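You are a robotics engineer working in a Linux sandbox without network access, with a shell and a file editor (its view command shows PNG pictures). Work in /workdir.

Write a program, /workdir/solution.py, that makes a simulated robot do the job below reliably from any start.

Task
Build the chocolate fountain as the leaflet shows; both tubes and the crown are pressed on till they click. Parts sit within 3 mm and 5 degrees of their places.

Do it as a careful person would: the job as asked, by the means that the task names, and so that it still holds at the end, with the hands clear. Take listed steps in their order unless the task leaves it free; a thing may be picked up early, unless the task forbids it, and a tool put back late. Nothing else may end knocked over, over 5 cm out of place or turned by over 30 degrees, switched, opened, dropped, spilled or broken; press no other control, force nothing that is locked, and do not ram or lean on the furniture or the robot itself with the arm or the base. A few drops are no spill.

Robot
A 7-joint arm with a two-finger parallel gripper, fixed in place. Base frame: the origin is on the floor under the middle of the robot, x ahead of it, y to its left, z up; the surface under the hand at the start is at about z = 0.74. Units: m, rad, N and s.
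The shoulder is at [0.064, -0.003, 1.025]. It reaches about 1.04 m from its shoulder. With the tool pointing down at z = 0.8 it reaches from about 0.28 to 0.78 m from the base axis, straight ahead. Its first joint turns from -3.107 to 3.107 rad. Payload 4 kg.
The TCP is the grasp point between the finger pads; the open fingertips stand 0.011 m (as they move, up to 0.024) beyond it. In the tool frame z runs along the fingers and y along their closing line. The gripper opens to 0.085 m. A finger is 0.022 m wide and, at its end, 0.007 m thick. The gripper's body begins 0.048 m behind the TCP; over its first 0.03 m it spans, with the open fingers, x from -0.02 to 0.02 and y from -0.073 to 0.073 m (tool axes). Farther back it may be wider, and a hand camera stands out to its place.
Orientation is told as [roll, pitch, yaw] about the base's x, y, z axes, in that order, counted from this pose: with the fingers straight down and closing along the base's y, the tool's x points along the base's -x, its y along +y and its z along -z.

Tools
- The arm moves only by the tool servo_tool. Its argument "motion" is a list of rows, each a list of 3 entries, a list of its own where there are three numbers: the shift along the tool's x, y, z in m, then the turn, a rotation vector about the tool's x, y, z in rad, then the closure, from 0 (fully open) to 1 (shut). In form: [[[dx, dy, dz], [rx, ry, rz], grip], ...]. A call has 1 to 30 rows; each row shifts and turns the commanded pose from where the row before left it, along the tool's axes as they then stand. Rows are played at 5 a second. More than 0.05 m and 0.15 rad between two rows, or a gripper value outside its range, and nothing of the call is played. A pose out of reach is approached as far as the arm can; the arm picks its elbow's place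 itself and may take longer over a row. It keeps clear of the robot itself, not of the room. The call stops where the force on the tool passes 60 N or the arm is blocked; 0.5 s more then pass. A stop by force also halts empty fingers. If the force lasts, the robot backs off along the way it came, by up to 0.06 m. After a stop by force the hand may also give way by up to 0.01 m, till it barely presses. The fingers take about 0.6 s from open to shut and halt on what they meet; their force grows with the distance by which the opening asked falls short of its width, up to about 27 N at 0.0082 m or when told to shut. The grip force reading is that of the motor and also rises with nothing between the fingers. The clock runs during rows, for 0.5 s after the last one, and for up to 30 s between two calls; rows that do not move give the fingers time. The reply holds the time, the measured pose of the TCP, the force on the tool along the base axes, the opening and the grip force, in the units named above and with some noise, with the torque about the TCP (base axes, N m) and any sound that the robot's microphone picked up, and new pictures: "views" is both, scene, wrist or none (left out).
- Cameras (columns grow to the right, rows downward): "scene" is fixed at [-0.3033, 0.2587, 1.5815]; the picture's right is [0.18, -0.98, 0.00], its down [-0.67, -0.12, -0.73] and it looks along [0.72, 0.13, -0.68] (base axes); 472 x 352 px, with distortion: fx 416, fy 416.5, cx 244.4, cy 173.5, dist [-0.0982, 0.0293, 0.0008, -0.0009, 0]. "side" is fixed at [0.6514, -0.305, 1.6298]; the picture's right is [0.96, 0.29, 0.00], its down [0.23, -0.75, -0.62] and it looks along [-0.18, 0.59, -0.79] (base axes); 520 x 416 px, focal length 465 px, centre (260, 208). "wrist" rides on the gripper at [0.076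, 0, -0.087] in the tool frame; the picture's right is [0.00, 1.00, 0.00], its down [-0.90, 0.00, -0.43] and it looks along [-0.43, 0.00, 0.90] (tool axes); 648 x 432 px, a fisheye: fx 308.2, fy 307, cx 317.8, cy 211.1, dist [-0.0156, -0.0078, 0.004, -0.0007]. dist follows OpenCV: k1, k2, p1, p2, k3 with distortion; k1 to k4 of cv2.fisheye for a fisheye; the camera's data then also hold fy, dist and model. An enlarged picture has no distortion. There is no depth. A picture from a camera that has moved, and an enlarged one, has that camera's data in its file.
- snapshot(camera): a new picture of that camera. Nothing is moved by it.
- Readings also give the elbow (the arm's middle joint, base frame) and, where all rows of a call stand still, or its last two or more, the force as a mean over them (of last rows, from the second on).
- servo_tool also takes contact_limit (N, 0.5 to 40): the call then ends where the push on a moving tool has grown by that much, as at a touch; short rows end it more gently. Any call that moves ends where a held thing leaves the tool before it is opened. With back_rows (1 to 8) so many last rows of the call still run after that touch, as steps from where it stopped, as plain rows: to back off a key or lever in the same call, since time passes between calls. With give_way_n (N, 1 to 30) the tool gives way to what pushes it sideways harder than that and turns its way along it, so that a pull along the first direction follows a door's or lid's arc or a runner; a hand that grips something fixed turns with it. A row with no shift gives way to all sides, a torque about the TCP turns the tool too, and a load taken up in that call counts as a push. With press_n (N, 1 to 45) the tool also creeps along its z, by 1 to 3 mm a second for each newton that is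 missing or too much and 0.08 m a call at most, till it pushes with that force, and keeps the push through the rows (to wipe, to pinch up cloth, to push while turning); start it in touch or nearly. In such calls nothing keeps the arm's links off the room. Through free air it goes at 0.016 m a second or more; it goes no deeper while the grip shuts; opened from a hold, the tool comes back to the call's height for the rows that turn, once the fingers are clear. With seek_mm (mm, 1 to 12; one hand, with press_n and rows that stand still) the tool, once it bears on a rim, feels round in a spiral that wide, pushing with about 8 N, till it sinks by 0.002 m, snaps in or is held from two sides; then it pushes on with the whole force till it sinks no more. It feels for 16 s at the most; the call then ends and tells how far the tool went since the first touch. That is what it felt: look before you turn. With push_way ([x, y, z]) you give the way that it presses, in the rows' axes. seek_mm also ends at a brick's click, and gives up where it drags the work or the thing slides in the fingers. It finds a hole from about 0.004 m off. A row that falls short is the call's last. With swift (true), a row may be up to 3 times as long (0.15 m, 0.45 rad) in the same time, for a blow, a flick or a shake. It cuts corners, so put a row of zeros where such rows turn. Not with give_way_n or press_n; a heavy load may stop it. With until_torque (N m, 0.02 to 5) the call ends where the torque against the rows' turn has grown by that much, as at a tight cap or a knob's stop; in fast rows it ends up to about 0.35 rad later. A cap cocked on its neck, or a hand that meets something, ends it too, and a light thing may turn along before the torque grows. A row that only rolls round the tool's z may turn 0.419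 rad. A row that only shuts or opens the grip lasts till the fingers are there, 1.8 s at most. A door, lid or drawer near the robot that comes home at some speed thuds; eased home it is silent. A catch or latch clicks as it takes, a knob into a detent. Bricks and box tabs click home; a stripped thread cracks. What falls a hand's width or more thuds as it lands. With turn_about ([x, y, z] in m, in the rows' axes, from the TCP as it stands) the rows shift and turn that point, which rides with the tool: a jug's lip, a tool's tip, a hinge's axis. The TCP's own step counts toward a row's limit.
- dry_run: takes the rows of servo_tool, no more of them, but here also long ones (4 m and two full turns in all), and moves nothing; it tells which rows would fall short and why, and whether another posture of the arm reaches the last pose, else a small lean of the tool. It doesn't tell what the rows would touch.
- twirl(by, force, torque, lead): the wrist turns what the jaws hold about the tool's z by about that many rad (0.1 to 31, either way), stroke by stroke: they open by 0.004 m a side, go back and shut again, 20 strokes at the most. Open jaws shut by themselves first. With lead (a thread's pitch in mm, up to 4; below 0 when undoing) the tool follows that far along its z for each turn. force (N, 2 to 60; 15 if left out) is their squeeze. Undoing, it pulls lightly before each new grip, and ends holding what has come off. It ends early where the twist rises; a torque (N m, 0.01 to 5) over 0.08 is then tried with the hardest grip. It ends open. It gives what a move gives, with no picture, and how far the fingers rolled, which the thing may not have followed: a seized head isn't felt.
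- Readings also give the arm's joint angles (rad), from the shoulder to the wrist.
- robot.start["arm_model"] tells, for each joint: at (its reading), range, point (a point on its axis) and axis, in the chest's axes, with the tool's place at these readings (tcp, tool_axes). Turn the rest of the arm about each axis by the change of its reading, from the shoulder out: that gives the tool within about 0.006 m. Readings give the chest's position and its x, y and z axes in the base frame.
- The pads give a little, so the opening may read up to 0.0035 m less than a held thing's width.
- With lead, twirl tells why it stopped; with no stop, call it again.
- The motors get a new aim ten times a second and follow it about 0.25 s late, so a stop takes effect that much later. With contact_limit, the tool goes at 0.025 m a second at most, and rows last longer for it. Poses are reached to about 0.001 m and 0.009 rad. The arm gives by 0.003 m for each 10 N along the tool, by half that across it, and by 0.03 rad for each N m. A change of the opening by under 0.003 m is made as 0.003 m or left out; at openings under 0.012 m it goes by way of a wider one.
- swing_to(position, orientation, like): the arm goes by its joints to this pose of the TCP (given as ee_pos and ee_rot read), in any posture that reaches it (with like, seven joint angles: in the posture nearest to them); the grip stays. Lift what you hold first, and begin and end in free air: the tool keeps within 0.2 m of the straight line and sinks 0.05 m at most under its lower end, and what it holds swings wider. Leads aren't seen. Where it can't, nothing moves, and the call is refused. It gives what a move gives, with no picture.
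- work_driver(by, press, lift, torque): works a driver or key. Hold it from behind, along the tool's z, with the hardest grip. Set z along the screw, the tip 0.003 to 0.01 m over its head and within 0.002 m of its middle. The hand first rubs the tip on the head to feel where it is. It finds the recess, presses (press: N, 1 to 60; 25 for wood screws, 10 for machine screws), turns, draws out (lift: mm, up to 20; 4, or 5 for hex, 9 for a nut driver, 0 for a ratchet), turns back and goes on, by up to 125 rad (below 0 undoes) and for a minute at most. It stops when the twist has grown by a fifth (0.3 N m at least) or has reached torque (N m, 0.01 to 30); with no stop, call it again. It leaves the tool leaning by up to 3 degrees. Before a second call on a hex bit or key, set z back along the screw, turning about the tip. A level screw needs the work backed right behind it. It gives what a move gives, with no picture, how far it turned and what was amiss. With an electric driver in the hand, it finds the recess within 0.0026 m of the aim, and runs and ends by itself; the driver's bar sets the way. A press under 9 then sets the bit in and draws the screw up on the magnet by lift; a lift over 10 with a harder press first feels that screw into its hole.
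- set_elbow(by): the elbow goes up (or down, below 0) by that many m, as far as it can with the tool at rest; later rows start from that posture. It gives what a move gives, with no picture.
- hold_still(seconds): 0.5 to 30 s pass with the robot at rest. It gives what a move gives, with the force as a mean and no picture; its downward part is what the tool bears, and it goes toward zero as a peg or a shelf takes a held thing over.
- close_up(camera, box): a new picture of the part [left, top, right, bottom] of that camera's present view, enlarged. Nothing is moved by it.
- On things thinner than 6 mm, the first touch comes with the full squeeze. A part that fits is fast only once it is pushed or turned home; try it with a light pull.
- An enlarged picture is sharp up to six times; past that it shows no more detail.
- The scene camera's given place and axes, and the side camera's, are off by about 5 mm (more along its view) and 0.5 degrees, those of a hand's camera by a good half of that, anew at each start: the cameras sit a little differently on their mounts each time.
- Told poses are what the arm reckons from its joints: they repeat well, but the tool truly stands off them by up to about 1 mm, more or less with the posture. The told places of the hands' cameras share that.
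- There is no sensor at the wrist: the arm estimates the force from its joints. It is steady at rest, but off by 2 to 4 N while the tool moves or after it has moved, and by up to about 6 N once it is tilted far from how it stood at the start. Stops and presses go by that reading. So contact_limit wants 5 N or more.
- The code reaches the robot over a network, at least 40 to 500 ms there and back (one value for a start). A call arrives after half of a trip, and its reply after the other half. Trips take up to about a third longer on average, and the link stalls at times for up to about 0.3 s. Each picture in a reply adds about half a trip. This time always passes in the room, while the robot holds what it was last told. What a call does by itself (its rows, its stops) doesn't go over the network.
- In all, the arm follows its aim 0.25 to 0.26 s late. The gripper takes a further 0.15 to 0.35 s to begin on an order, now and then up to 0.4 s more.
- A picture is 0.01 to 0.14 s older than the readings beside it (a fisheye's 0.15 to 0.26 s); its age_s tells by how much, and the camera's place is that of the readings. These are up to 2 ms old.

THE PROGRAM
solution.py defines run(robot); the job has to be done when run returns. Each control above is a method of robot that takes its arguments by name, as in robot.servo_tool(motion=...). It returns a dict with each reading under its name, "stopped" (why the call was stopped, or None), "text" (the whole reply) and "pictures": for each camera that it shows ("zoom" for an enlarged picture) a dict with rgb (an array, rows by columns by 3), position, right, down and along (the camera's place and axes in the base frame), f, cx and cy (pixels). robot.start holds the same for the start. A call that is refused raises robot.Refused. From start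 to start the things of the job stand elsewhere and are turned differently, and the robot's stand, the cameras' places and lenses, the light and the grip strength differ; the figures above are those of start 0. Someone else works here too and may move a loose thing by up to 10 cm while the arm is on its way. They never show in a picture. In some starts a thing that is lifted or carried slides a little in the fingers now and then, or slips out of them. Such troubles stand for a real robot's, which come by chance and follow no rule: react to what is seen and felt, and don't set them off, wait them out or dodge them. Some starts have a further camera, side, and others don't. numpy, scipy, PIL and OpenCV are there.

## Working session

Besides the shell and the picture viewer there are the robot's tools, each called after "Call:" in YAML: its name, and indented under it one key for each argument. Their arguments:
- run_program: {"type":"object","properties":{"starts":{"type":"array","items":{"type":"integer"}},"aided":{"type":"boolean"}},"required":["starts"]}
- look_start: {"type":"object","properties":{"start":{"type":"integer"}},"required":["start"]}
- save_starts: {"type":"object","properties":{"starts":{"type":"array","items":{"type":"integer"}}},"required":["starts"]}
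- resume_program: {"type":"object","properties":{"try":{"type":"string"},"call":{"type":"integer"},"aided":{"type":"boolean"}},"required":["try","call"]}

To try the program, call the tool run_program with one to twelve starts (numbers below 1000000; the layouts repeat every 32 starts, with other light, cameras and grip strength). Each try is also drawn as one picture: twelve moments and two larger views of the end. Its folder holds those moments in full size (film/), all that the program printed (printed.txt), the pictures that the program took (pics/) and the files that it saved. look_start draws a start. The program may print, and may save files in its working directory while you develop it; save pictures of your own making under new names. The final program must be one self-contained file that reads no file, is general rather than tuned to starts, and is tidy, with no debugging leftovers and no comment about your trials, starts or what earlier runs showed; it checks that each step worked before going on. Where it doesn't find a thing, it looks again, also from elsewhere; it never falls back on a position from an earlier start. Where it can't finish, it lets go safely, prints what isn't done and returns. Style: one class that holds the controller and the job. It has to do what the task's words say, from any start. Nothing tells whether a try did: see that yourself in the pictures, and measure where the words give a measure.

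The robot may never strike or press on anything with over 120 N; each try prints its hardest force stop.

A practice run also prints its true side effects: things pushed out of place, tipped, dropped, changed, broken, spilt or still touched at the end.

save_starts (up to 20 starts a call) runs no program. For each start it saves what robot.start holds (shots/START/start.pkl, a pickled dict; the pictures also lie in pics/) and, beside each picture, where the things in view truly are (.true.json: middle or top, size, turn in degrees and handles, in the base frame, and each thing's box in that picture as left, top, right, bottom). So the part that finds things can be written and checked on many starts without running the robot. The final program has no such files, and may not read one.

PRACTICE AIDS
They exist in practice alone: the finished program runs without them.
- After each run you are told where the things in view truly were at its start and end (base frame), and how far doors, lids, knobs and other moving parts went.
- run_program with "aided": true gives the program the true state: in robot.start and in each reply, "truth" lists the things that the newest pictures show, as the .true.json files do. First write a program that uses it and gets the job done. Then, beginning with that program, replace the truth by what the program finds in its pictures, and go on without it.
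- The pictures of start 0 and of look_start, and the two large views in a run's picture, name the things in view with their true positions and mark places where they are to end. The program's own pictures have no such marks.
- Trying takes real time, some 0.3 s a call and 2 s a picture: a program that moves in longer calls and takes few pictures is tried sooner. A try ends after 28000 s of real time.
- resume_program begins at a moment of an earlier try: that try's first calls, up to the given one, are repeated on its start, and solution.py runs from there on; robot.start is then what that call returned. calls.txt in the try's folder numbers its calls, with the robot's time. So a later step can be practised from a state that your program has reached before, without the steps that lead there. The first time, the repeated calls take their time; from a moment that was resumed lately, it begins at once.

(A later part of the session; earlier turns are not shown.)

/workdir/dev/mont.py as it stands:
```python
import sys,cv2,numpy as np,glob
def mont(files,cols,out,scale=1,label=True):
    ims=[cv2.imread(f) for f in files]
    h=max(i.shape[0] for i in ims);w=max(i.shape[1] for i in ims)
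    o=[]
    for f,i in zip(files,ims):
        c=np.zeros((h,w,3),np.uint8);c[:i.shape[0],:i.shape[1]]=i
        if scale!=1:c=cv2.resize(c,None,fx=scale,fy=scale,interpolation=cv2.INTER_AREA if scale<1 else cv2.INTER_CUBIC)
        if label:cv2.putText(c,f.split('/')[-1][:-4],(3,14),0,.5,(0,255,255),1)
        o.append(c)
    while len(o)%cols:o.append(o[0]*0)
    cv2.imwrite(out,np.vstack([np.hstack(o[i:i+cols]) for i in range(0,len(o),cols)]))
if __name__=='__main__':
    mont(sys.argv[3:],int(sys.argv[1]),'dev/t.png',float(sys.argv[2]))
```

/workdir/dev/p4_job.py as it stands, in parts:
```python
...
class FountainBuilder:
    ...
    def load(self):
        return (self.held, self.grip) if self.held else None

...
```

```bash
cd /workdir && cat dev/tail.py dev/sum.sh dev/lg.sh; ls runs | tail -20
```

```text
# ---- DEV
import time as _time, traceback as _tb, pickle as _pk
_N={'base':'fountain base','basin':'steel basin','auger':'white auger','crown':'steel crown','leaflet':'fountain leaflet'}
np.set_printoptions(suppress=True,linewidth=200)
_LOG=open('log.txt','w')
def _log(*a):
    print(*a,file=_LOG); _LOG.flush()
class _Proxy:
    def __init__(s,robot): s._r=robot; s.start=robot.start; s.Refused=robot.Refused; s.n=0; s.q=None; s.truth={}
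    def __getattr__(s,name):
        f=getattr(s._r,name)
        def call(**k):
            s.n+=1
            try: r=f(**k)
            except s.Refused as e:
                _log('  #%d %s REFUSED %s'%(s.n,name,e),{a:np.round(b,3).tolist() for a,b in k.items() if a!='motion'},s.q); raise
            s.q=r.get('joint angles',s.q)
            for t in r.get('truth') or []: s.truth[t['name']]=dict(t,n=s.n)
            o={a:b for a,b in k.items() if a not in('motion','position','orientation','like','box','camera')}
            if 'like' in k: o=str(np.round(k['like'],2))+' dq%.2f'%np.abs(np.array(s.q)-k['like']).max()
            if 'motion' in k:
                m=k['motion']; o='%s %dx d%s r%.1f'%(' '.join('%s=%s'%(a[:4],b) for a,b in o.items()),len(m),np.round(np.sum([x[0] for x in m],axis=0)*1e3,1),norm(np.sum([x[1] for x in m],axis=0))/DEG)
            if name not in('close_up','snapshot','hold_still') or r.get('heard'):
                _log('  #%d %.1f %s %s -> p%s f%s gap %.1f gf %.0f %s %s'%(s.n,r['t'],name[:5],o or '',np.round(np.array(r['ee_pos'])*1e3,1).tolist(),r['ft_force'],r['finger_gap']*1e3,r['grip_force'],'STOP '+str(r['stopped'])[11:17] if r['stopped'] else '','HEARD '+str(r['heard']) if r.get('heard') else ''))
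            if r.get('heard') or r.get('stopped') and 'changed by as much' not in r['stopped'] or 'seek_mm' in k: _log('     TEXT',' | '.join(l for l in r['text'].split('\n') if not l.startswith(('chest','elbow','joint','ee_','t:','ft_','finger','grip_','truth')))[:500])
            return r
        return call
def _ang(p):
    return 'tilt %.1f az %.0f yaw %.1f'%(np.degrees(np.arccos(np.clip(p[2,2],-1,1))),np.degrees(np.arctan2(p[1,2],p[0,2])),np.degrees(np.arctan2(p[1,0],p[0,0])))
class Dev(FountainBuilder):
    depth=0; fits=None
    def fit(s,view,part,pose,play,pivot=None):
        f=FountainBuilder.fit(s,view,part,pose,play,pivot)
        if s.fits is not None: s.fits.append((view,part,pose,f))
        return f
    def report(s,name):
        best={}
        for view,part,pose,f in s.fits:
            k=(id(view),part.name if name not in('search',) else '')
            if k not in best or f.score*min(f.count/100,1)>best[k][3].score*min(best[k][3].count/100,1): best[k]=(view,part,pose,f)
        for view,part,pose,f in best.values():
            t=s.robot.truth.get(_N.get(part.name,part.name)); m=middle(part,f.pose)
            e=' ERR %s tilt %s yaw %s (#%d)'%(np.round((m-t['centre'])*1e3,1),t['tilt'],t['yaw'],t['n']) if t else ''
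            _log('    fit[%s] %s %s score %.2f n %d at %s moved %s %s%s'%(name,'zoom' if view.lens is None else 'wide',part.name,f.score,f.count,np.round(m*1e3,1),np.round((m-middle(part,pose))*1e3,1),_ang(f.pose),e))
            if view.lens is None and name not in('search','calibrate'):
                im=view.rgb[:,:,::-1].astype(np.uint8).copy()
                for u in project(view,s.shown.get(id(f),np.zeros((0,3)))):
                    if np.abs(u).max()<5000: cv2.circle(im,tuple(int(a*8) for a in u),9,(0,255,0),-1,cv2.LINE_AA,3)
                cv2.putText(im,'%d %s %.2f'%(s.robot.n,name,f.score),(4,28),0,1,(0,255,255),2)
                cv2.imwrite('ov_%03d_%s.jpg'%(s.robot.n,part.name.replace(' ','_')),im)
        s.fits=[]
_fit0=Dev.fit
def _fit1(s,view,part,pose,play,pivot=None):
    f=_fit0(s,view,part,pose,play,pivot)
    if view.lens is None and f.score>0.1: s.shown[id(f)]=s.visible(view,s.tool,part,f.pose)[0]
    return f
Dev.fit=_fit1; Dev.shown={}
def _wrap(name,fits):
    f=getattr(FountainBuilder,name)
    def g(s,*a,**k):
        _log('%s%s %s'%('>'*(s.depth+1),name,' '.join(x.name for x in a if hasattr(x,'name'))))
        s.depth+=1; g0=s.grip; keep=s.fits; t0=_time.process_time()
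        if fits: s.fits=[]
        try:
            r=f(s,*a,**k)
            if name=='plan_take' and r is not None:
                h=inv(r[0]); _log('    plan lean %.0f gap %.0f cpu %.1f'%(np.degrees(np.arctan2(np.hypot(h[0,2],h[1,2])*np.sign(h[2,0]),-h[2,2])),r[1]*1e3,_time.process_time()-t0))
            if name=='calibrate': _log('    mount',np.round(s.mount[:3,3]*1e3,1),np.round(rotvec(s.mount)/DEG,2))
            if name=='check_grip' and s.held: _log('    grip change',np.round((s.grip-g0)[:3,3]*1e3,1),np.round(rotvec(s.grip@inv(g0))/DEG,1))
            if name=='find_pin': _log('    pin yaw',np.degrees(s.pin_yaw))
            return r
        except Exception as e:
            if not getattr(e,'seen',0): _log('    EXC in',name,repr(e)); e.seen=1
            raise
        finally:
            s.depth-=1
            if fits: s.report(name); s.fits=keep
    setattr(Dev,name,g)
for _n in 'first_survey survey add take seat press_home let_go plan_take look_past_load draw_back put_down move_closer pass_gate withdraw find press_on secure'.split():
    if hasattr(FountainBuilder,_n): _wrap(_n,False)
for _n in 'search calibrate find_pin measure locate check_grip is_seated'.split():
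    if hasattr(FountainBuilder,_n): _wrap(_n,True)
def _ff(s):
    f=FountainBuilder.fit_fountain(s); t=s.robot.truth.get('fountain base')
    _log('    fountain', f and 'score %.2f n %d at %s moved %s ERR %s'%(f.score,f.count,np.round(f.pose[:3,3]*1e3,1),np.round((f.pose-s.places['base'])[:3,3]*1e3,1),t and np.round((f.pose[:2,3]-t['centre'][:2])*1e3,1)))
    return f
Dev.fit_fountain=_ff
def run(robot):
    b=Dev(_Proxy(robot)); t0=_time.process_time()
    try: b.build()
    except Exception:
        _log(_tb.format_exc()); print(_tb.format_exc()[-300:])
    _log('END t %.0f calls %d cpu %.0f'%(b.reply['t'],b.robot.n,_time.process_time()-t0))
#!/bin/bash
for d in /workdir/runs/$1_start*; do echo -n "${d##*start}: "; grep "HEARD\|EXC\|>press_on\|REFUSED\|>move_closer\|>put_down\|Traceback" $d/log.txt | sed -E -e 's/^ *#([0-9]+) .*HEARD (.*)/#\1:\2/' -e 's/^ *#([0-9]+) .*REFUSED.*/#\1:REF/' -e "s/.*EXC in (\w+) \w+\('(.*)'\)/[\1: \2]/" -e 's/^>+//' | tr '\n' ' '; echo; done
#!/bin/bash
# usage: lg.sh run 'from regex' 'to regex'
awk -v a="$2" -v b="$3" '$0~a&&!d{p=1} p&&b!=""&&$0~b{p=0;d=1} p' /workdir/runs/$1/log.txt | sed -e 's/  */ /g' -e 's/\[ /[/g' -e 's/, /,/g' | cut -c1-190
019_start0
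020_start0
021_start0
022_start0
023_start1
023_start2
023_start3
023_start4
024_start11
024_start13
024_start18
024_start20
024_start21
024_start23
024_start24
024_start25
024_start26
024_start29
024_start31
024_start5
```

```bash
cd /workdir && dev/lg.sh 024_start20 '>add medium' '>add small' | grep -v "servo\|swing" | head -60; ls runs/024_start20 | grep medium
```

```text
>add medium tier
>>locate medium tier
>>>find base medium tier
>>>search 
>>>find base medium tier
 fit[locate] wide auger stand score 0.00 n 0 at [178.9 610. 752. ] moved [0. 0. 0.] tilt 0.0 az 0 yaw 39.1 ERR [0.9 0. 0. ] tilt 0 yaw -51.0 (#287)
 fit[locate] wide medium tier score 0.61 n 208 at [723. 142.9 755.7] moved [-0.4 -0.6 0.2] tilt 0.0 az 0 yaw 0.0 ERR [2. -1.1 -0.3] tilt 0 yaw 111.0 (#292)
 fit[locate] wide small tier score 0.00 n 0 at [427.3 282.4 754. ] moved [0. 0. 0.] tilt 0.0 az 0 yaw 0.0 ERR [3.3 0.4 0. ] tilt 0 yaw -15.0 (#292)
 fit[locate] wide crown score 0.53 n 100 at [539.5 194.2 752.1] moved [1.3 0.2 0.1] tilt 0.0 az 0 yaw 0.0 ERR [1.5 -1.8 0.1] tilt 0 yaw 126.0 (#292)
>>plan_take medium tier
 plan lean 45 gap 63 cpu 2.3
>>take medium tier
>>>measure medium tier
 fit[measure] zoom medium tier score 0.55 n 207 at [720.5 142.4 754.8] moved [-2.5 -0.5 -0.7] tilt 0.0 az 0 yaw 0.0 ERR [-0.5 -1.6 -1.2] tilt 0 yaw 111.0 (#297)
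>>>measure medium tier
 fit[measure] zoom medium tier score 0.55 n 202 at [720. 142.4 754.7] moved [-0.5 0. -0.8] tilt 0.0 az 0 yaw 0.0 ERR [-1. -1.6 -1.3] tilt 0 yaw 111.0 (#299)
>>>measure medium tier
 fit[measure] zoom medium tier score 0.59 n 160 at [719.5 143.1 754.4] moved [-0.5 0.7 -1.1] tilt 0.0 az 0 yaw 0.0 ERR [-1.5 -0.9 -1.6] tilt 0 yaw 111.0 (#306)
>>>check_grip 
 grip change [0. -0.5 0.2] [0.1 -0.1 0.1]
 fit[check_grip] zoom medium tier score 0.54 n 157 at [718.5 143.6 814.6] moved [-0.5 3. -0.5] tilt 0.2 az 65 yaw 0.1 ERR [-0.5 -1.4 -1.4] tilt 0 yaw 109.0 (#309)
>>seat medium tier
>>>find base
>>>look_past_load 
 fountain score 0.45 n 280 at [533.2 415.6 741.3] moved [-0.9 3.4 1.3] ERR [1.2 1.6]
>>>check_grip 
 grip change [0.3 1.8 -0.2] [0.1 0.2 0.1]
 fit[check_grip] zoom medium tier score 0.54 n 158 at [453.4 410.9 1017.5] moved [0.2 -2.4 0.3] tilt 0.4 az -168 yaw -122.9 ERR [-0.6 0.9 0.5] tilt 0 yaw -14.0 (#316)
>>>check_grip 
 grip change [0.2 -0.2 0. ] [0. -0.1 0. ]
 fit[check_grip] zoom medium tier score 0.60 n 158 at [533.5 415.5 1017.5] moved [0.3 0. 0.1] tilt 0.3 az -47 yaw -122.9 ERR [-0.5 0.5 1.5] tilt 1 yaw -14.0 (#319)
>>>pass_gate medium tier
>>>>check_grip 
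 grip change [7.1 0.4 6.5] [-0.1 20.4 -0.1]
 fit[check_grip] zoom medium tier score 0.53 n 174 at [535.9 412.6 930.4] moved [1. -1. -0.9] tilt 20.1 az 147 yaw -122.6 ERR [2.9 -1.4 0.4] tilt 1 yaw -14.0 (#322)
 EXC in seat RuntimeError('the medium tier caught on the fountain')
>draw_back 
>add medium tier
>>seat medium tier
>>>find base
>>>put_down 
>>>>check_grip 
 grip change [-4.1 -1.6 -4.3] [-0.8 -12.6 -0.4]
 fit[check_grip] zoom medium tier score 0.55 n 168 at [717.9 141.2 816.3] moved [-1.8 0.7 1.4] tilt 12.5 az 95 yaw 0.1 ERR [-0.1 -0.8 0.3] tilt 12 yaw 107.0 (#338)
>>>>let_go 
 EXC in seat RuntimeError('the medium tier cannot be seated with this grip')
>draw_back 
>add medium tier
>>locate medium tier
>>>find base medium tier
>>>search 
>>>find base medium tier
 fit[locate] wide auger stand score 0.00 n 0 at [178.9 610. 752. ] moved [0. 0. 0.] tilt 0.0 az 0 yaw 39.1 ERR [0.9 0. 0. ] tilt 0 yaw -51.0 (#331)
 fit[locate] wide medium tier score 0.61 n 209 at [722.4 143.9 755.6] moved [2.9 0.9 0.1] tilt 0.0 az 0 yaw 0.0 ERR [2.4 -1.1 -0.4] tilt 0 yaw 107.0 (#349)
 fit[locate] wide small tier score 0.00 n 0 at [427.3 282.4 754. ] moved [0. 0. 0.] tilt 0.0 az 0 yaw 0.0 ERR [3.3 0.4 0. ] tilt 0 yaw -15.0 (#349)
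 fit[locate] wide crown score 0.44 n 159 at [540.2 196.8 752. ] moved [2. 2.7 -0. ] tilt 0.0 az 0 yaw 0.0 ERR [2.2 0.8 -0. ] tilt 0 yaw 126.0 (#349)
>>plan_take medium tier
 plan lean 45 gap 63 cpu 2.0
>>take medium tier
>>>measure medium tier
ov_297_medium_tier.jpg
ov_299_medium_tier.jpg
ov_306_medium_tier.jpg
ov_309_medium_tier.jpg
ov_316_medium_tier.jpg
ov_319_medium_tier.jpg
ov_322_medium_tier.jpg
ov_338_medium_tier.jpg
ov_354_medium_tier.jpg
ov_356_medium_tier.jpg
ov_361_medium_tier.jpg
ov_364_medium_tier.jpg
ov_368_medium_tier.jpg
ov_371_medium_tier.jpg
ov_374_medium_tier.jpg
ov_381_medium_tier.jpg
```

```bash
cd /workdir && grep -h "grip change" runs/02[34]_start*/log.txt | sed -e 's/[][]/ /g' | awk '{t=sqrt($3*$3+$4*$4+$5*$5); r=sqrt($6*$6+$7*$7+$8*$8); if (t>1.5||r>3) n++; N++} END{print n,N}'; for d in runs/02[34]_start*; do awk -v d=$d '/grip change/{g=$0; gsub(/[][]/," ",g); split(g,a," "); r=sqrt(a[6]^2+a[7]^2+a[8]^2); flag=(r>4); if(flag) {line=$0}} /fit\[check_grip\]/{ if(flag){print d, line, $0; flag=0}}' $d/log.txt; done | sed -e 's/  */ /g' -e 's/runs\///' -e 's/fit\[check_grip\] zoom//' -e 's/at \[[^]]*\]//' | cut -c1-230
```

```text
81 506
024_start20 grip change [7.1 0.4 6.5] [-0.1 20.4 -0.1]  medium tier score 0.53 n 174  moved [ 1. -1. -0.9] tilt 20.1 az 147 yaw -122.6 ERR [ 2.9 -1.4 0.4] tilt 1 yaw -14.0 (#322)
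024_start20 grip change [-4.1 -1.6 -4.3] [ -0.8 -12.6 -0.4]  medium tier score 0.55 n 168  moved [-1.8 0.7 1.4] tilt 12.5 az 95 yaw 0.1 ERR [-0.1 -0.8 0.3] tilt 12 yaw 107.0 (#338)
024_start5 grip change [ 5.4 -0.2 5.6] [-0. -5.7 -0.5]  long tube score 0.62 n 138  moved [-6.5 0.6 -6.1] tilt 5.8 az 173 yaw -13.6 ERR [-1.8 0.8 -0.7] tilt 5 yaw 165.0 (#140)
024_start5 grip change [7. 0. 5.2] [-0.2 17.3 -0.1]  medium tier score 0.51 n 169  moved [-0.7 0.9 0.1] tilt 17.2 az -55 yaw 55.2 ERR [-2.6 3.4 0.4] tilt 0 yaw 150.0 (#316)
```

```bash
cd /workdir && python dev/mont.py 4 0.5 runs/024_start20/ov_319_medium_tier.jpg runs/024_start20/ov_322_medium_tier.jpg runs/024_start5/ov_316_medium_tier.jpg runs/024_start5/ov_313_medium_tier.jpg 2>&1 || ls runs/024_start5 | grep medium; dev/lg.sh 024_start5 '>seat medium' '>add small' | head -50
```

```text
>>seat medium tier
>>>find base
>>>look_past_load 
 #282 429.1 swing [0.48 1.04 -0.01 0.84 0.88 1.13 -1.74] dq0.02 -> p[811.0,150.1,933.9] f[0.4,-1.4,-0.6] gap 6.4 gf 2 STOP ing le HEARD thud
 TEXT moment: [0.07,-0.18,-0.22] | heard: thud | stopped: the held thing left the tool; the commanded pose is now the measured one
 EXC in look_past_load RuntimeError('the medium tier slipped out of the fingers')
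>draw_back 
 #284 432.4 servo 4x d[0. 0. 0.] r0.0 -> p[811.0,150.1,933.5] f[0.5,-1.5,-0.5] gap 64.0 gf 0 
 #285 434.9 servo 9x d[-0. -0. -90.] r0.0 -> p[763.7,195.9,996.4] f[-0.5,-0.8,0.4] gap 64.0 gf 0 
>add medium tier
>>locate medium tier
>>>find base medium tier
>>>>survey 
 #286 437.0 servo 4x d[0. 0. 0.] r0.0 -> p[763.8,195.6,995.9] f[-0.6,-0.7,0.5] gap 0.0 gf 22 
 #287 442.9 swing [0.2 0.64 0. 0.75 0. 1.37 -0. ] dq0.01 -> p[724.8,132.6,1130.8] f[0.6,0.0,-0.4] gap 0.0 gf 23 
>>>>>search 
 fit[search] wide medium tier score 0.48 n 209 at [820.3 129.2 755.5] moved [0.3 -0.7 0. ] tilt 0.0 az 0 yaw 0.0 ERR [0.3 2.2 -0.5] tilt 0 yaw 94.0 (#290)
 fit[search] zoom medium tier score 0.57 n 209 at [819. 128. 756.5] moved [-1. -1.9 1. ] tilt 0.0 az 0 yaw 0.0 ERR [-1. 1. 0.5] tilt 0 yaw 94.0 (#290)
 #291 446.4 swing [0.17 0.67 0. 0.96 0. 1.13 -0. ] dq0.01 -> p[739.5,115.2,1050.5] f[-0.3,0.4,0.3] gap 0.0 gf 23 
>>>search 
>>>find base medium tier
 fit[locate] wide auger stand score 0.00 n 0 at [148.3 584.7 752. ] moved [0. 0. 0.] tilt 0.0 az 0 yaw 20.8 ERR [-1.7 0.7 0. ] tilt 0 yaw -69.0 (#266)
 fit[locate] wide medium tier score 0.46 n 210 at [820.2 128.9 755.6] moved [1.2 0.9 0.1] tilt 0.0 az 0 yaw 0.0 ERR [0.2 1.9 -0.4] tilt 0 yaw 94.0 (#293)
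 fit[locate] wide small tier score 0.00 n 0 at [418. 164. 754.] moved [0. 0. 0.] tilt 0.0 az 0 yaw 0.0 ERR [-1. 2. 0.] tilt 0 yaw 152.0 (#293)
 fit[locate] wide crown score 0.00 n 0 at [336.7 276.8 752. ] moved [0. 0. 0.] tilt 0.0 az 0 yaw 0.0 ERR [0.7 1.8 0. ] tilt 0 yaw -56.0 (#293)
>>plan_take medium tier
 plan lean 45 gap 63 cpu 1.5
>>take medium tier
 #294 455.3 swing [-0.22 1.17 0. 0.81 -0.85 1.2 1.78] dq0.04 -> p[794.5,60.0,847.5] f[0.2,-0.3,1.3] gap 0.0 gf 22 
 #296 458.5 servo 4x d[0. 0. 0.] r0.0 -> p[794.5,59.9,847.7] f[0.1,-0.2,1.3] gap 63.2 gf 0 
>>>measure medium tier
 fit[measure] zoom medium tier score 0.54 n 207 at [819.1 127. 755.8] moved [-1.2 -1.9 0.3] tilt 0.0 az 0 yaw 0.0 ERR [-0.9 -0. -0.2] tilt 0 yaw 94.0 (#297)
 #298 461.5 servo cont=8 10x d[-1.4 -0.4 48.3] r0.0 -> p[806.3,91.5,813.0] f[-0.2,0.5,1.4] gap 63.2 gf 0 
>>>measure medium tier
 fit[measure] zoom medium tier score 0.60 n 198 at [818.9 126.7 755.6] moved [-0.1 -0.3 0.1] tilt 0.0 az 0 yaw 0.0 ERR [-1.1 -0.3 -0.4] tilt 0 yaw 94.0 (#299)
 #300 464.1 servo cont=8 8x d[-0.4 -0. 40. ] r0.0 -> p[815.7,117.0,784.1] f[0.5,-1.4,1.3] gap 63.2 gf 0 
>>>measure medium tier
 fit[measure] zoom medium tier score 0.59 n 157 at [818.8 126.6 755.5] moved [-0.1 -0.1 -0. ] tilt 0.0 az 0 yaw 0.0 ERR [-1.2 -0.4 -0.5] tilt 0 yaw 94.0 (#301)
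 #302 466.2 servo 4x d[0. 0. 0.] r0.0 -> p[815.6,117.1,784.1] f[0.7,-0.7,0.4] gap 46.7 gf 29 
 #303 468.3 servo 7x d[42.4 0. -42.4] r0.0 -> p[815.4,117.1,844.8] f[1.4,0.7,-0.3] gap 46.7 gf 29 
>>>check_grip 
 grip change [0.6 -0.3 0.1] [0. -0. -0.]
 fit[check_grip] zoom medium tier score 0.60 n 156 at [818.5 127.2 816.5] moved [-0.6 -0.8 0.3] tilt 0.0 az 1 yaw 0.2 ERR [-0.5 0.2 0.5] tilt 0 yaw 94.0 (#304)
>>seat medium tier
>>>find base
>>>look_past_load 
 #305 470.7 swing [0.01 0.83 -0.03 1.04 -0.74 1.38 1.91] dq0.04 -> p[653.4,223.7,986.2] f[2.2,-0.3,-1.1] gap 46.7 gf 29 
 #306 472.6 swing [0.17 0.46 0. 1.35 -0.69 1.61 2.15] dq0.04 -> p[442.7,264.3,1097.1] f[1.6,0.0,1.6] gap 46.7 gf 29 
 #307 473.8 swing [0.17 0.58 0. 1.35 -0.69 1.61 2.15] dq0.02 -> p[449.2,264.6,1045.8] f[0.9,0.5,0.8] gap 46.7 gf 30 
 fountain score 0.55 n 287 at [443.5 352.4 740.1] moved [0.8 -0.4 0.1] ERR [-0.5 1.4]
```

View /workdir/dev/t.png

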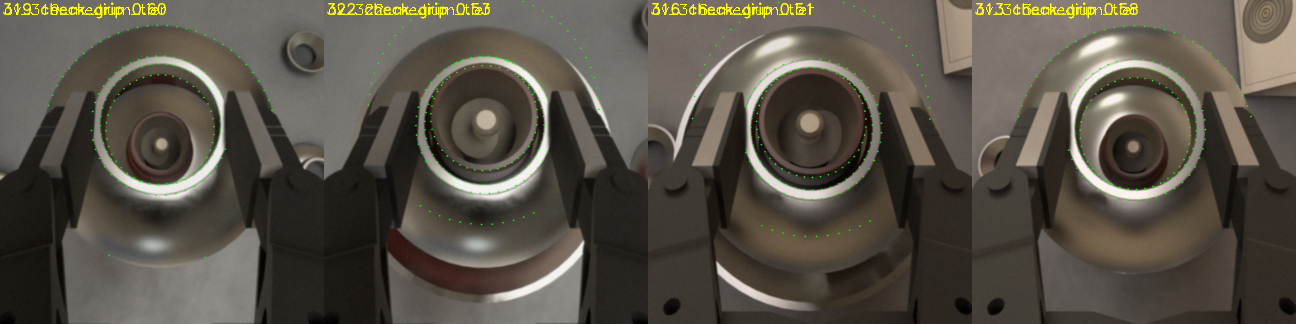

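```bash
cd /workdir && dev/lg.sh 024_start5 '#307 473' '>add small' | head -60; cat dev/mont.py; ls runs/024_start20/pics | sed -n '1,6p;60,64p'
```

```text
 #307 473.8 swing [0.17 0.58 0. 1.35 -0.69 1.61 2.15] dq0.02 -> p[449.2,264.6,1045.8] f[0.9,0.5,0.8] gap 46.7 gf 30 
 fountain score 0.55 n 287 at [443.5 352.4 740.1] moved [0.8 -0.4 0.1] ERR [-0.5 1.4]
>>>check_grip 
 grip change [0.3 -0. 1.4] [-0.1 0.2 -0.1]
 fit[check_grip] zoom medium tier score 0.56 n 160 at [441.9 273.7 1017.1] moved [-0.7 0.9 -0.8] tilt 0.4 az -103 yaw 56.3 ERR [-1.1 0.7 0.1] tilt 0 yaw 150.0 (#310)
 #311 477.3 swing [0.31 0.63 0. 1.26 -0.73 1.56 2.02] dq0.06 -> p[450.5,343.8,1046.6] f[1.8,-0.6,-0.3] gap 46.7 gf 30 
>>>check_grip 
 grip change [-0.2 0.2 -0.2] [0. -0. 0.]
 fit[check_grip] zoom medium tier score 0.58 n 159 at [443.6 352.2 1017.6] moved [1.2 -1.3 -0.1] tilt 0.2 az 168 yaw 56.2 ERR [-0.4 0.2 -0.4] tilt 0 yaw 150.0 (#313)
 #314 479.8 servo 1x d[0.2 -0.2 0.2] r0.0 -> p[450.5,343.4,1046.7] f[1.9,-0.6,-0.3] gap 46.7 gf 30 
>>>pass_gate medium tier
 #315 484.1 servo cont=7 18x d[-60.5 0.1 61.1] r0.0 -> p[450.7,343.4,960.0] f[1.4,0.4,0.2] gap 46.7 gf 30 
>>>>check_grip 
 grip change [7. 0. 5.2] [-0.2 17.3 -0.1]
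 fit[check_grip] zoom medium tier score 0.51 n 169 at [441.4 355.4 931.4] moved [-0.7 0.9 0.1] tilt 17.2 az -55 yaw 55.2 ERR [-2.6 3.4 0.4] tilt 0 yaw 150.0 (#316)
 #317 486.0 servo 4x d[6.4 0.1 1. ] r17.2 -> p[447.4,348.1,963.6] f[0.7,-0.3,0.7] gap 46.7 gf 30 
 #318 487.4 servo cont=7 4x d[-5.2 0.1 10. ] r0.0 -> p[447.1,347.7,951.3] f[1.4,0.2,1.2] gap 46.7 gf 30 
 #319 490.6 servo cont=7 13x d[-17.1 0.2 32.8] r0.0 -> p[447.8,347.4,925.4] f[0.5,0.5,3.1] gap 46.7 gf 29 STOP row 13 
>>>let_go 
 #321 493.6 servo 4x d[0. 0. 0.] r0.0 -> p[447.2,347.5,925.4] f[-0.2,0.6,1.1] gap 63.7 gf 0 
 #322 496.1 servo 9x d[-0. 0. -90.] r0.0 -> p[471.9,314.1,1005.6] f[0.7,-0.7,1.9] gap 63.7 gf 0 
>>is_seated medium tier
 fit[is_seated] zoom medium tier score 0.60 n 118 at [442.8 352.1 895.5] moved [-0.7 -0.3 1. ] tilt 0.4 az -156 yaw 56.3 ERR [-1.2 0.1 0.5] tilt 0 yaw 148.0 (#323)
import sys,cv2,numpy as np,glob
def mont(files,cols,out,scale=1,label=True):
    ims=[cv2.imread(f) for f in files]
    h=max(i.shape[0] for i in ims);w=max(i.shape[1] for i in ims)
    o=[]
    for f,i in zip(files,ims):
        c=np.zeros((h,w,3),np.uint8);c[:i.shape[0],:i.shape[1]]=i
        if scale!=1:c=cv2.resize(c,None,fx=scale,fy=scale,interpolation=cv2.INTER_AREA if scale<1 else cv2.INTER_CUBIC)
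        if label:cv2.putText(c,f.split('/')[-1][:-4],(3,14),0,.5,(0,255,255),1)
        o.append(c)
    while len(o)%cols:o.append(o[0]*0)
    cv2.imwrite(out,np.vstack([np.hstack(o[i:i+cols]) for i in range(0,len(o),cols)]))
if __name__=='__main__':
    mont(sys.argv[3:],int(sys.argv[1]),'dev/t.png',float(sys.argv[2]))
000_scene.json
000_scene.png
000_side.json
000_side.png
000_wrist.json
000_wrist.png
055_zoom.png
060_wrist.json
060_wrist.png
065_zoom.json
065_zoom.png
```

```bash
cd /workdir && dev/sum.sh 023; dev/sum.sh 024; for d in runs/02[34]_start*; do awk -v d=$d '/grip change/{g=$0; gsub(/[][]/," ",g); split(g,a," "); t=sqrt(a[3]^2+a[4]^2+a[5]^2); flag=(t>3); if(flag) {line=$0}} /fit\[check_grip\]/{ if(flag){print d, line, $0; flag=0}}' $d/log.txt; done | sed -e 's/  */ /g' -e 's/runs\///' -e 's/fit\[check_grip\] zoom//' -e 's/at \[[^]]*\]//' -e 's/moved \[[^]]*\]//' -e 's/az.*ERR/ERR/' -e 's/grip change//'| cut -c1-150
```

```text
1: #161:snap #245:snap #354:snap 
2: #19:REF #172:snap #267:snap #377:snap 
3: #173:snap #271:snap #378:snap 
4: #3:REF [survey: the arm was stopped on its way] #7:REF [survey: the arm was stopped on its way] #10:REF [look_past_load: there is no free way for the arm] #185:snap #280:snap #378:snap, pop #379:snap 
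11: #165:snap #257:snap [take: the crown slipped out of the fingers] #388:snap, pop press_on small tier #422:snap 
13: #173:snap #270:snap #374:snap 
18: #20:REF [calibrate: the base is no longer where it was] #184:snap #276:snap #385:snap, pop #386:snap 
20: move_closer long tube put_down  #201:snap #285:snap [seat: the medium tier caught on the fountain] put_down  [seat: the medium tier cannot be seated with this grip] [measure: the small tier is no longer where it was] #432:pop press_on small tier #449:snap #483:snap, pop press_on small tier #520:snap 
21: [take: the basin slipped out of the fingers] #195:snap #250:thud [look_past_load: the stepped tube slipped out of the fingers] #304:snap #426:snap, pop press_on small tier #460:snap 
23: [take: the basin slipped out of the fingers] #189:snap #259:REF #291:snap #408:snap, pop #409:snap 
24: #163:snap #256:snap #336:REF #361:snap 
25: [survey: the arm was stopped on its way] #5:REF [measure: the basin is no longer where it was] #195:snap #296:snap #404:snap 
26: [measure: the long tube is no longer where it was] #177:snap #265:snap [look_past_load: the crown slipped out of the fingers] #410:snap, pop press_on small tier #439:snap 
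29: [measure: the long tube is no longer where it was] #192:snap #292:snap #402:snap 
31: [measure: the basin is no longer where it was] #192:snap #286:snap #398:snap, pop #399:snap 
5: #155:snap #261:snap #282:thud [look_past_load: the medium tier slipped out of the fingers] #399:snap 
023_start3  [ 1.9 -1.3 2.5] [0.8 0.2 0.6]  medium tier score 0.59 n 166   tilt 0.6 ERR [-0.3 -0.5 -0.1] tilt 1 yaw 163.0 (#299)
023_start4  [-1.5 -0.1 3.8] [-0. -3.8 0. ]  long tube score 0.58 n 170   tilt 80.9 ERR [-0.7 -0.9 0.3] tilt 81 yaw 99.0 (#160)
024_start20  [-1.3 -0.3 4.3] [-0.1 3.5 0.1]  long tube score 0.37 n 155   tilt 82.3 ERR [-0.4 0.7 -0.8] tilt 87 yaw -163.0 (#145)
024_start20  [7.1 0.4 6.5] [-0.1 20.4 -0.1]  medium tier score 0.53 n 174   tilt 20.1 ERR [ 2.9 -1.4 0.4] tilt 1 yaw -14.0 (#322)
024_start20  [-4.1 -1.6 -4.3] [ -0.8 -12.6 -0.4]  medium tier score 0.55 n 168   tilt 12.5 ERR [-0.1 -0.8 0.3] tilt 12 yaw 107.0 (#338)
024_start21  [-0. -0.2 6.4] [-0. 0.2 -0. ]  basin score 0.66 n 263   tilt 0.2 ERR [0.1 1. 0.5] tilt 1 yaw -65.0 (#94)
024_start23  [-6.5 1.7 3.1] [ 0. 0.3 -0.1]  medium tier score 0.59 n 153   tilt 0.2 ERR [ 1.7 -0.5 0.1] tilt 0 yaw -105.0 (#322)
024_start26  [-1.1 -0.2 3.6] [-0.1 -2. 0.4]  long tube score 0.69 n 171   tilt 2.1 ERR [0.7 0.7 0.5] tilt 2 yaw 108.0 (#152)
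024_start5  [ 5.4 -0.2 5.6] [-0. -5.7 -0.5]  long tube score 0.62 n 138   tilt 5.8 ERR [-1.8 0.8 -0.7] tilt 5 yaw 165.0 (#140)
024_start5  [7. 0. 5.2] [-0.2 17.3 -0.1]  medium tier score 0.51 n 169   tilt 17.2 ERR [-2.6 3.4 0.4] tilt 0 yaw 150.0 (#316)
```

```bash
cd /workdir && ls runs/024_start23 | grep -v "^ov_"; for d in runs/02[34]_start*; do echo -n "$d "; grep -h "pin yaw" $d/log.txt | tr '\n' ' '; grep -h "fit\[find_pin\]" $d/log.txt | head -0; grep -h "fit\[is_seated\] zoom auger" $d/log.txt | sed -E 's/.*score ([0-9.]+).*yaw ([-0-9.]+) ERR.*yaw ([-0-9.]+).*/s \1 my \2 true \3/' | tr '\n' ' '; echo; done; dev/lg.sh 024_start23 '>add auger' '>add long' | cut -c1-170
```

```text
calls.txt
film
film.png
log.txt
pics
printed.txt
solution.py
runs/023_start1     pin yaw 44.79137198806031 s 0.55 my -45.2 true -45.0 
runs/023_start2     pin yaw 42.62310487254215 s 0.55 my -47.4 true -48.0 
runs/023_start3     pin yaw 44.352192489322654 s 0.53 my -45.6 true -39.0 
runs/023_start4     pin yaw -35.57248039903285 s 0.57 my -35.6 true -35.0 
runs/024_start11     pin yaw -43.26423052791655 s 0.59 my -43.3 true -42.0 
runs/024_start13     pin yaw 38.39058382800014 s 0.56 my -51.6 true -52.0 
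runs/024_start18     pin yaw 30.426372626938353 s 0.53 my -59.6 true -60.0 
runs/024_start20     pin yaw 37.07227164955539 s 0.51 my -52.9 true -53.0 
runs/024_start21     pin yaw -38.76083536892705 s 0.57 my -128.8 true -128.0 
runs/024_start23     pin yaw -40.63830582860769 s 0.55 my -130.6 true -136.0 
runs/024_start24     pin yaw -43.37416812347421 s 0.58 my -43.4 true -43.0 
runs/024_start25     pin yaw 43.691690480637966 s 0.64 my -46.3 true -47.0 
runs/024_start26     pin yaw 43.33367056018358 s 0.57 my -46.7 true -47.0 
runs/024_start29     pin yaw -44.99252302222973 s 0.64 my -35.0 true -48.0 
runs/024_start31     pin yaw -1.7848668312103044 s 0.60 my -91.8 true -94.0 
runs/024_start5     pin yaw -43.7250786924968 s 0.52 my -133.7 true -131.0 
>add auger
>>find base
>>find_pin 
 #103 137.3 servo 4x d[0. 0. 0.] r0.0 -> p[316.5,411.2,922.1] f[-1.5,1.2,0.8] gap 85.3 gf 0 
 #104 138.9 swing [1.01 0.38 0. 1.84 0. 0.75 -0. ] dq0.02 -> p[303.7,390.5,921.5] f[-1.6,1.5,1.2] gap 85.3 gf 0 
 fountain score 0.73 n 433 at [318.7 412.9 740.4] moved [0.3 0.2 0.4] ERR [2.7 -0.1]
 #108 141.9 swing [1.03 0.2 0. 2.09 0. 0.46 -0. ] dq0.05 -> p[284.0,375.7,942.6] f[-1.3,0.4,-0.4] gap 85.3 gf 0 
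 fountain score 0.77 n 441 at [318.9 413. 740.5] moved [0.2 0. 0.5] ERR [2.9 -0. ]
 pin yaw -40.63830582860769
 fit[find_pin] zoom pin score 0.57 n 112 at [318.2 412.6 781.6] moved [-0.4 -0.3 0.6] tilt 0.0 az 0 yaw 48.9
 fit[find_pin] zoom pin score 0.75 n 112 at [318.4 412.5 781.8] moved [-0.5 -0.4 0.8] tilt 0.0 az 0 yaw 49.8
>>locate auger
>>>find base auger
 #112 145.7 swing [1.7 0.05 0. 1.87 0. 0.84 -0. ] dq0.11 -> p[4.8,427.4,1052.8] f[-0.9,0.1,0.3] gap 85.3 gf 0 
>>>search 
>>>find base auger
 fit[locate] wide auger stand score 0.81 n 64 at [-4.7 503.5 752.2] moved [-0.1 -0.9 0.2] tilt 0.0 az 0 yaw 14.0 ERR [1.3 0.5 0.2] tilt 0 yaw -76.0 (#114)
 fit[locate] wide long tube score 0.78 n 31 at [572.8 222.4 760. ] moved [0.1 2. -0.2] tilt 85.6 az -161 yaw -160.8 ERR [-0.2 0.4 -0. ] tilt 86 yaw 21.0 (#114)
 fit[locate] wide large tier score 0.17 n 31 at [445.8 301.1 757.5] moved [3.3 -7. 0.5] tilt 0.0 az 0 yaw 0.0 ERR [4.8 -6.9 0.5] tilt 0 yaw -42.0 (#114)
 fit[locate] wide stepped tube score 0.23 n 183 at [649.8 389.5 760.2] moved [-0.3 -0.9 -0.1] tilt 96.6 az 30 yaw -149.6 ERR [-0.2 -3.5 0.2] tilt 97 yaw 27.0 (#114)
 fit[locate] wide medium tier score 0.00 n 0 at [646.2 128.6 755.5] moved [0. 0. 0.] tilt 0.0 az 0 yaw 0.0 ERR [-0.8 -2.4 -0.5] tilt 0 yaw 38.0 (#114)
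 fit[locate] wide small tier score 0.00 n 0 at [524.5 20.4 754. ] moved [0. 0. 0.] tilt 0.0 az 0 yaw 0.0 ERR [-0.5 -1.6 0. ] tilt 0 yaw -124.0 (#114)
 fit[locate] wide crown score 0.60 n 39 at [183.6 319.6 752. ] moved [0.1 2.8 -0. ] tilt 0.0 az 0 yaw 0.0 ERR [0.6 0.6 -0. ] tilt 0 yaw -24.0 (#114)
>>plan_take auger
 plan lean 0 gap 25 cpu 0.0
>>take auger
 #115 149.0 swing [1.7 0.52 0. 1.37 0. 1.26 -0.06] dq0.01 -> p[-5.2,503.3,983.7] f[-2.3,1.6,0.1] gap 85.3 gf 0 
 #117 152.0 servo 4x d[0. 0. 0.] r0.0 -> p[-4.8,503.2,984.2] f[-2.0,1.8,0.2] gap 24.8 gf 0 
>>>measure auger
 fit[measure] zoom auger stand score 0.79 n 64 at [-4. 503.1 751.6] moved [0.7 -0.4 -0.4] tilt 0.0 az 0 yaw 14.0 ERR [2. 0.1 -0.4] tilt 0 yaw -76.0 (#118)
 fit[measure] zoom auger score 0.53 n 149 at [-4. 503.1 814.3] moved [0. 0.1 0.3] tilt 0.1 az -73 yaw -76.0 ERR [2. 0.1 0.3] tilt 0 yaw -76.0 (#118)
 #119 154.9 servo cont=8 11x d[-0.7 0.7 50.4] r0.1 -> p[-3.8,502.3,933.2] f[-1.9,1.4,1.0] gap 24.8 gf 0 
>>>measure auger
 fit[measure] zoom auger stand score 0.77 n 64 at [-4.1 503.5 752.2] moved [-0.1 0.4 0.2] tilt 0.0 az 0 yaw 14.0 ERR [1.9 0.5 0.2] tilt 0 yaw -76.0 (#120)
 fit[measure] zoom auger score 0.56 n 155 at [-4.1 503.6 815.1] moved [-0. 0.1 0.4] tilt 0.2 az -87 yaw -76.0 ERR [1.9 0.6 1.1] tilt 0 yaw -76.0 (#120)
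 #121 157.3 servo cont=8 8x d[0.3 -0.1 39.2] r0.1 -> p[-3.5,502.8,894.0] f[-1.5,1.9,2.3] gap 24.8 gf 0 
 #122 158.1 servo 1x d[0.4 -0.4 -0.4] r0.0 -> p[-3.5,502.9,894.4] f[-1.5,1.9,2.4] gap 24.8 gf 0 
 #123 158.8 servo 1x d[0.3 -0.4 -0.1] r0.0 -> p[-4.8,503.2,895.5] f[-1.5,1.8,1.6] gap 24.8 gf 0 
 #124 159.6 servo 1x d[0. 0.5 0.6] r0.0 -> p[-3.8,503.2,894.5] f[-2.0,2.1,1.4] gap 24.8 gf 0 
>>>measure auger
 fit[measure] zoom auger stand score 0.77 n 64 at [-4. 503.2 751.8] moved [0.1 -0.4 -0.2] tilt 0.0 az 0 yaw 14.0 ERR [2. 0.2 -0.2] tilt 0 yaw -76.0 (#125)
 fit[measure] zoom auger score 0.51 n 168 at [-4. 503.4 814.9] moved [-0. 0.3 0.6] tilt 0.2 az -86 yaw -76.0 ERR [2. 0.4 0.9] tilt 0 yaw -76.0 (#125)
 #126 161.5 servo 4x d[0. 0. 0.] r0.0 -> p[-3.9,503.1,894.5] f[-2.1,2.1,1.4] gap 8.8 gf 33 
 #127 163.5 servo 7x d[0.2 0. -60. ] r0.0 -> p[-3.9,503.0,955.2] f[-1.8,-0.6,0.5] gap 8.8 gf 32 
>>>check_grip 
 grip change [0.2 0.1 -1.2] [0.7 -0.4 -0. ]
 fit[check_grip] zoom auger score 0.45 n 137 at [-3.1 504.1 876.7] moved [0.9 0.7 1.2] tilt 0.7 az 20 yaw -76.0 ERR [1.9 1.1 1.7] tilt 1 yaw -76.0 (#128)
>>seat auger
>>>find base
>>>look_past_load 
 #129 166.2 swing [1.02 0.32 0. 1.36 0.01 1.33 -0.34] dq0.02 -> p[315.1,410.4,1081.6] f[-2.0,2.5,0.9] gap 8.8 gf 33 
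 #130 167.2 swing [1.02 0.44 0. 1.36 0.01 1.33 -0.34] dq0.02 -> p[317.2,413.4,1022.1] f[-2.4,2.5,1.0] gap 8.8 gf 33 
 fountain score 0.72 n 405 at [318.8 413.1 740. ] moved [-0.1 0.2 -0. ] ERR [2.8 0.1]
>>>check_grip 
 grip change [0.6 -0.1 1.6] [-0.1 0.4 -0. ]
 fit[check_grip] zoom auger score 0.44 n 143 at [319.1 413.6 942.7] moved [-6.5 -5. -2.2] tilt 0.5 az -133 yaw -130.5 ERR [2.1 -0.4 -0.3] tilt 0 yaw -134.0 (#133)
 #134 169.5 servo 1x d[0.4 0.2 -1.6] r0.4 -> p[317.1,413.8,1024.9] f[-2.8,2.2,0.0] gap 8.8 gf 32 
>>>pass_gate auger
 #135 171.4 servo cont=7 7x d[-0. -0.4 35. ] r0.0 -> p[317.0,413.9,989.4] f[-1.7,0.8,1.8] gap 8.8 gf 32 
>>>>check_grip 
 grip change [0.1 -0.2 -0.3] [0. 0. -0.]
 fit[check_grip] zoom auger score 0.45 n 144 at [318.7 413.3 909.7] moved [-0. 0.2 0.3] tilt 0.2 az 119 yaw -130.5 ERR [1.7 -0.7 -0.3] tilt 0 yaw -135.0 (#136)
 #137 173.4 servo cont=7 6x d[-0. -0.2 15.2] r0.0 -> p[316.9,414.2,974.6] f[-0.4,1.1,0.8] gap 8.8 gf 33 
 #138 175.0 servo cont=7 7x d[-0. -0.2 18.4] r0.0 -> p[317.2,414.6,968.5] f[-0.7,1.0,2.3] gap 8.8 gf 32 STOP row 5: 
>>>let_go 
 #140 177.8 servo 4x d[0. 0. 0.] r0.0 -> p[317.1,413.9,968.3] f[-0.1,1.2,1.9] gap 25.6 gf 0 
 #141 180.2 servo 9x d[-0. 0. -90.] r0.0 -> p[316.5,414.3,1059.0] f[-2.8,0.8,-0.1] gap 25.6 gf 0 
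>>is_seated auger
 fit[is_seated] zoom auger score 0.55 n 149 at [318.1 412.2 887.8] moved [-0.7 -1. -0.7] tilt 0.1 az 109 yaw -130.6 ERR [2.1 -0.8 -0.2] tilt 0 yaw -136.0 (#142)
```

```bash
cd /workdir && dev/lg.sh 024_start29 '>take auger' '>add long' | grep "fit\[\|STOP" | sed -E 's/at \[[^]]*\] moved \[[^]]*\]//' | cut -c1-150; ls runs/024_start29 | grep auger; python dev/mont.py 2 1.0 runs/024_start23/ov_136_auger.jpg runs/024_start23/ov_142_auger.jpg
```

```text
 fit[measure] zoom auger stand score 0.74 n 64  tilt 0.0 az 0 yaw 44.9 ERR [-1.4 0.2 -0.5] tilt 0 yaw -45.0 (#89)
 fit[measure] zoom auger score 0.63 n 148  tilt 0.2 az -92 yaw -45.1 ERR [-1.3 0.3 0.3] tilt 0 yaw -45.0 (#89)
 fit[measure] zoom auger stand score 0.69 n 64  tilt 0.0 az 0 yaw 44.9 ERR [-1.2 0.5 -0.2] tilt 0 yaw -45.0 (#91)
 fit[measure] zoom auger score 0.61 n 151  tilt 0.1 az -101 yaw -45.1 ERR [-1.1 0.5 0.7] tilt 0 yaw -45.0 (#91)
 fit[measure] zoom auger stand score 0.71 n 64  tilt 0.0 az 0 yaw 44.9 ERR [-1.5 0.4 -0.1] tilt 0 yaw -45.0 (#93)
 fit[measure] zoom auger score 0.54 n 160  tilt 0.3 az -99 yaw -45.1 ERR [-1.4 0.3 0.5] tilt 0 yaw -45.0 (#93)
 fit[check_grip] zoom auger score 0.59 n 138  tilt 0.5 az -168 yaw -45.1 ERR [-1.5 0.6 0.5] tilt 0 yaw -45.0 (#96)
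 fit[check_grip] zoom auger score 0.60 n 137  tilt 0.4 az 67 yaw -45.1 ERR [-0.9 0.8 0.8] tilt 0 yaw -59.0 (#101)
 fit[check_grip] zoom auger score 0.59 n 137  tilt 0.3 az -98 yaw -45.0 ERR [-1.2 1.7 0.1] tilt 0 yaw -59.0 (#104)
 #110 155.5 servo cont=7 5x d[-0. 0.1 14.9] r0.0 -> p[456.4,373.5,981.0] f[0.9,-0.6,1.1] gap 8.4 gf 38 STOP row 5: 
 #112 158.1 servo cont=10 3x d[-0. 0. 7.5] r0.0 -> p[455.9,373.1,981.0] f[0.4,0.3,0.5] gap 8.4 gf 38 STOP row 3: 
 fit[check_grip] zoom auger score 0.59 n 138  tilt 0.4 az -47 yaw -34.8 ERR [-1.6 1.5 1.1] tilt 0 yaw -48.0 (#117)
 #121 167.9 servo cont=7 6x d[-0. 0.1 17.3] r0.0 -> p[456.7,372.4,968.6] f[-0.3,-1.8,0.2] gap 8.4 gf 37 STOP row 5: 
 fit[is_seated] zoom auger score 0.64 n 148  tilt 0.0 az -39 yaw -35.0 ERR [-0.9 1. 0.4] tilt 0 yaw -48.0 (#125)
ov_089_auger.jpg
ov_089_auger_stand.jpg
ov_091_auger.jpg
ov_091_auger_stand.jpg
ov_093_auger.jpg
ov_093_auger_stand.jpg
ov_096_auger.jpg
ov_101_auger.jpg
ov_104_auger.jpg
ov_117_auger.jpg
ov_125_auger.jpg
```

View /workdir/dev/t.png

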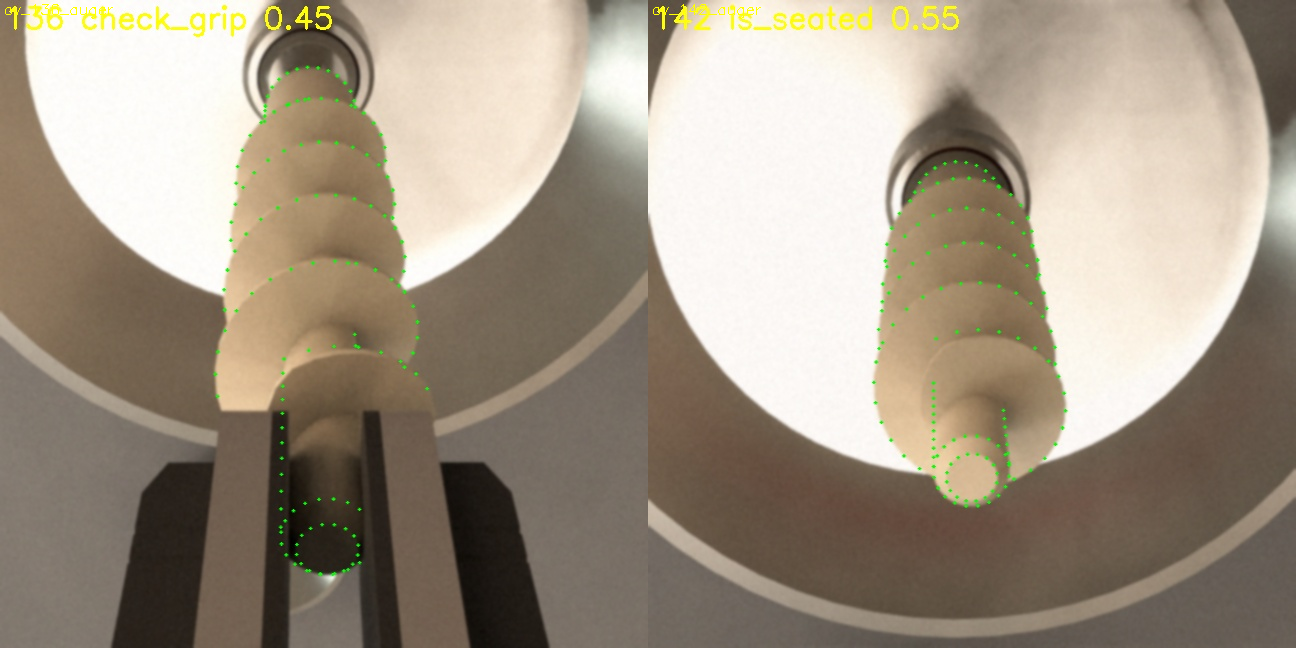

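```bash
cd /workdir && cat dev/exp.py dev/exp2.py; sed -n 136,141p runs/024_start23/calls.txt; cat shots/23/pics/000_scene.true.json 2>/dev/null | python -c "
import json,sys
d=json.load(sys.stdin)
for t in (d if isinstance(d,list) else d.get('things',d)): print(t) if 'base' in str(t)[:60] or 'auger' in str(t)[:60] else 0"
```

```text
import numpy as np
from scipy.spatial.transform import Rotation
class E:
    def __init__(s,robot):
        s.robot=robot; s.r=robot.start; s.c=1
        s.R=Rotation.from_euler('xyz',s.r['ee_rot']).as_matrix()@np.diag([-1,1,-1])
    def mv(s,d,step=20,show=False,**k):
        d=np.array(d,float); n=max(2,int(np.linalg.norm(d)/step)+1)
        r=s.r=s.robot.servo_tool(motion=[[(s.R.T@d/n/1e3).tolist(),[0,0,0],s.c]]*n,**k)
        if show or r.get('heard') or r['stopped']:
            print(d.tolist(),'p',np.round(np.array(r['ee_pos'])*1e3,1).tolist(),'f',r['ft_force'],'m',r['moment'],'g%.1f'%(r['finger_gap']*1e3),r.get('heard') or '',str(r['stopped'] or '')[:40])
        return r
    def go(s,d,n,fmax=99):
        for i in range(n):
            if s.mv(d,show=True)['ft_force'][2]>fmax: return i+1
        return n
    def to(s,p,**k): return s.mv(np.array(p)-np.array(s.r['ee_pos'])*1e3,**k)
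    def gap(s,g):
        s.c=1-g/85
        s.r=s.robot.servo_tool(motion=[[[0,0,0],[0,0,0],s.c]]*4);print('gap',s.r['finger_gap'],s.r.get('heard') or '')
    def look(s):
        r=s.robot.snapshot(camera='scene')
        print([(t['name'][-6:],t['centre'][2],t['yaw']) for t in r.get('truth') or [] if t['name'] in('steel crown','stepped tube','fountain base','steel basin','long tube')])
class F(E):
    loose=0
    def mv(s,d,step=20,show=False,**k):
        d=np.array(d,float); n=max(2,int(np.linalg.norm(d)/step)+1)
        r=s.r=s.robot.servo_tool(motion=[[(s.R.T@d/n/1e3).tolist(),[0,0,0],s.c]]*n,**k); s.hear('mv%s'%np.round(d,1).tolist()); return r
    def hear(s,w):
        r=s.r;h=str(r.get('heard') or '')
        s.loose+=h.count('pop')-h.count('snap')
        if h: print('   ',w,np.round(np.array(r['ee_pos'])*1e3-[450,370,900],1).tolist(),r['ft_force'],h)
    def gap(s,g):
        s.c=1-g/85
        s.r=s.robot.servo_tool(motion=[[[0,0,0],[0,0,0],s.c]]*4); s.hear('gap%d'%g)
    def wait(s,t): s.r=s.robot.hold_still(seconds=t); s.hear('wait')
    def dome(s):
        print(' dome'); s.gap(62); s.to([451.5,369,950]); s.to([451.5,369,935],step=3,contact_limit=6)
        for n in range(12):
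            if s.mv([0,0,-2.5])['ft_force'][2]>27: break
        s.mv([0,0,2.5*n+5]); s.gap(68); s.to([451.5,369,987])
    def lift(s):
        print(' lift'); s.gap(0); s.mv([0,0,5]); s.mv([0,0,-6]); s.gap(68); s.to([451.5,369,987])
    def fix(s):
        for f in (lambda:s.wait(2),s.dome,s.lift,s.dome):
            if s.loose>0: f()
        print(' loose',s.loose)
136 171.5 s close_up
137 173.4 s servo_tool
138 175.0 s servo_tool
139 176.1 s hold_still
140 177.8 s servo_tool
141 180.2 s servo_tool
{'name': 'fountain base', 'centre': [0.316, 0.413, 0.789], 'size': [0.15, 0.15, 0.098], 'yaw': -40.0, 'tilt': 0, 'foot_top_z': [0.74, 0.838], 'box': [237, 166, 280, 207]}
{'name': 'white auger', 'centre': [-0.006, 0.503, 0.814], 'size': [0.025, 0.025, 0.133], 'yaw': -76.0, 'tilt': 0, 'foot_top_z': [0.748, 0.881], 'box': [267, 261, 276, 281]}
```

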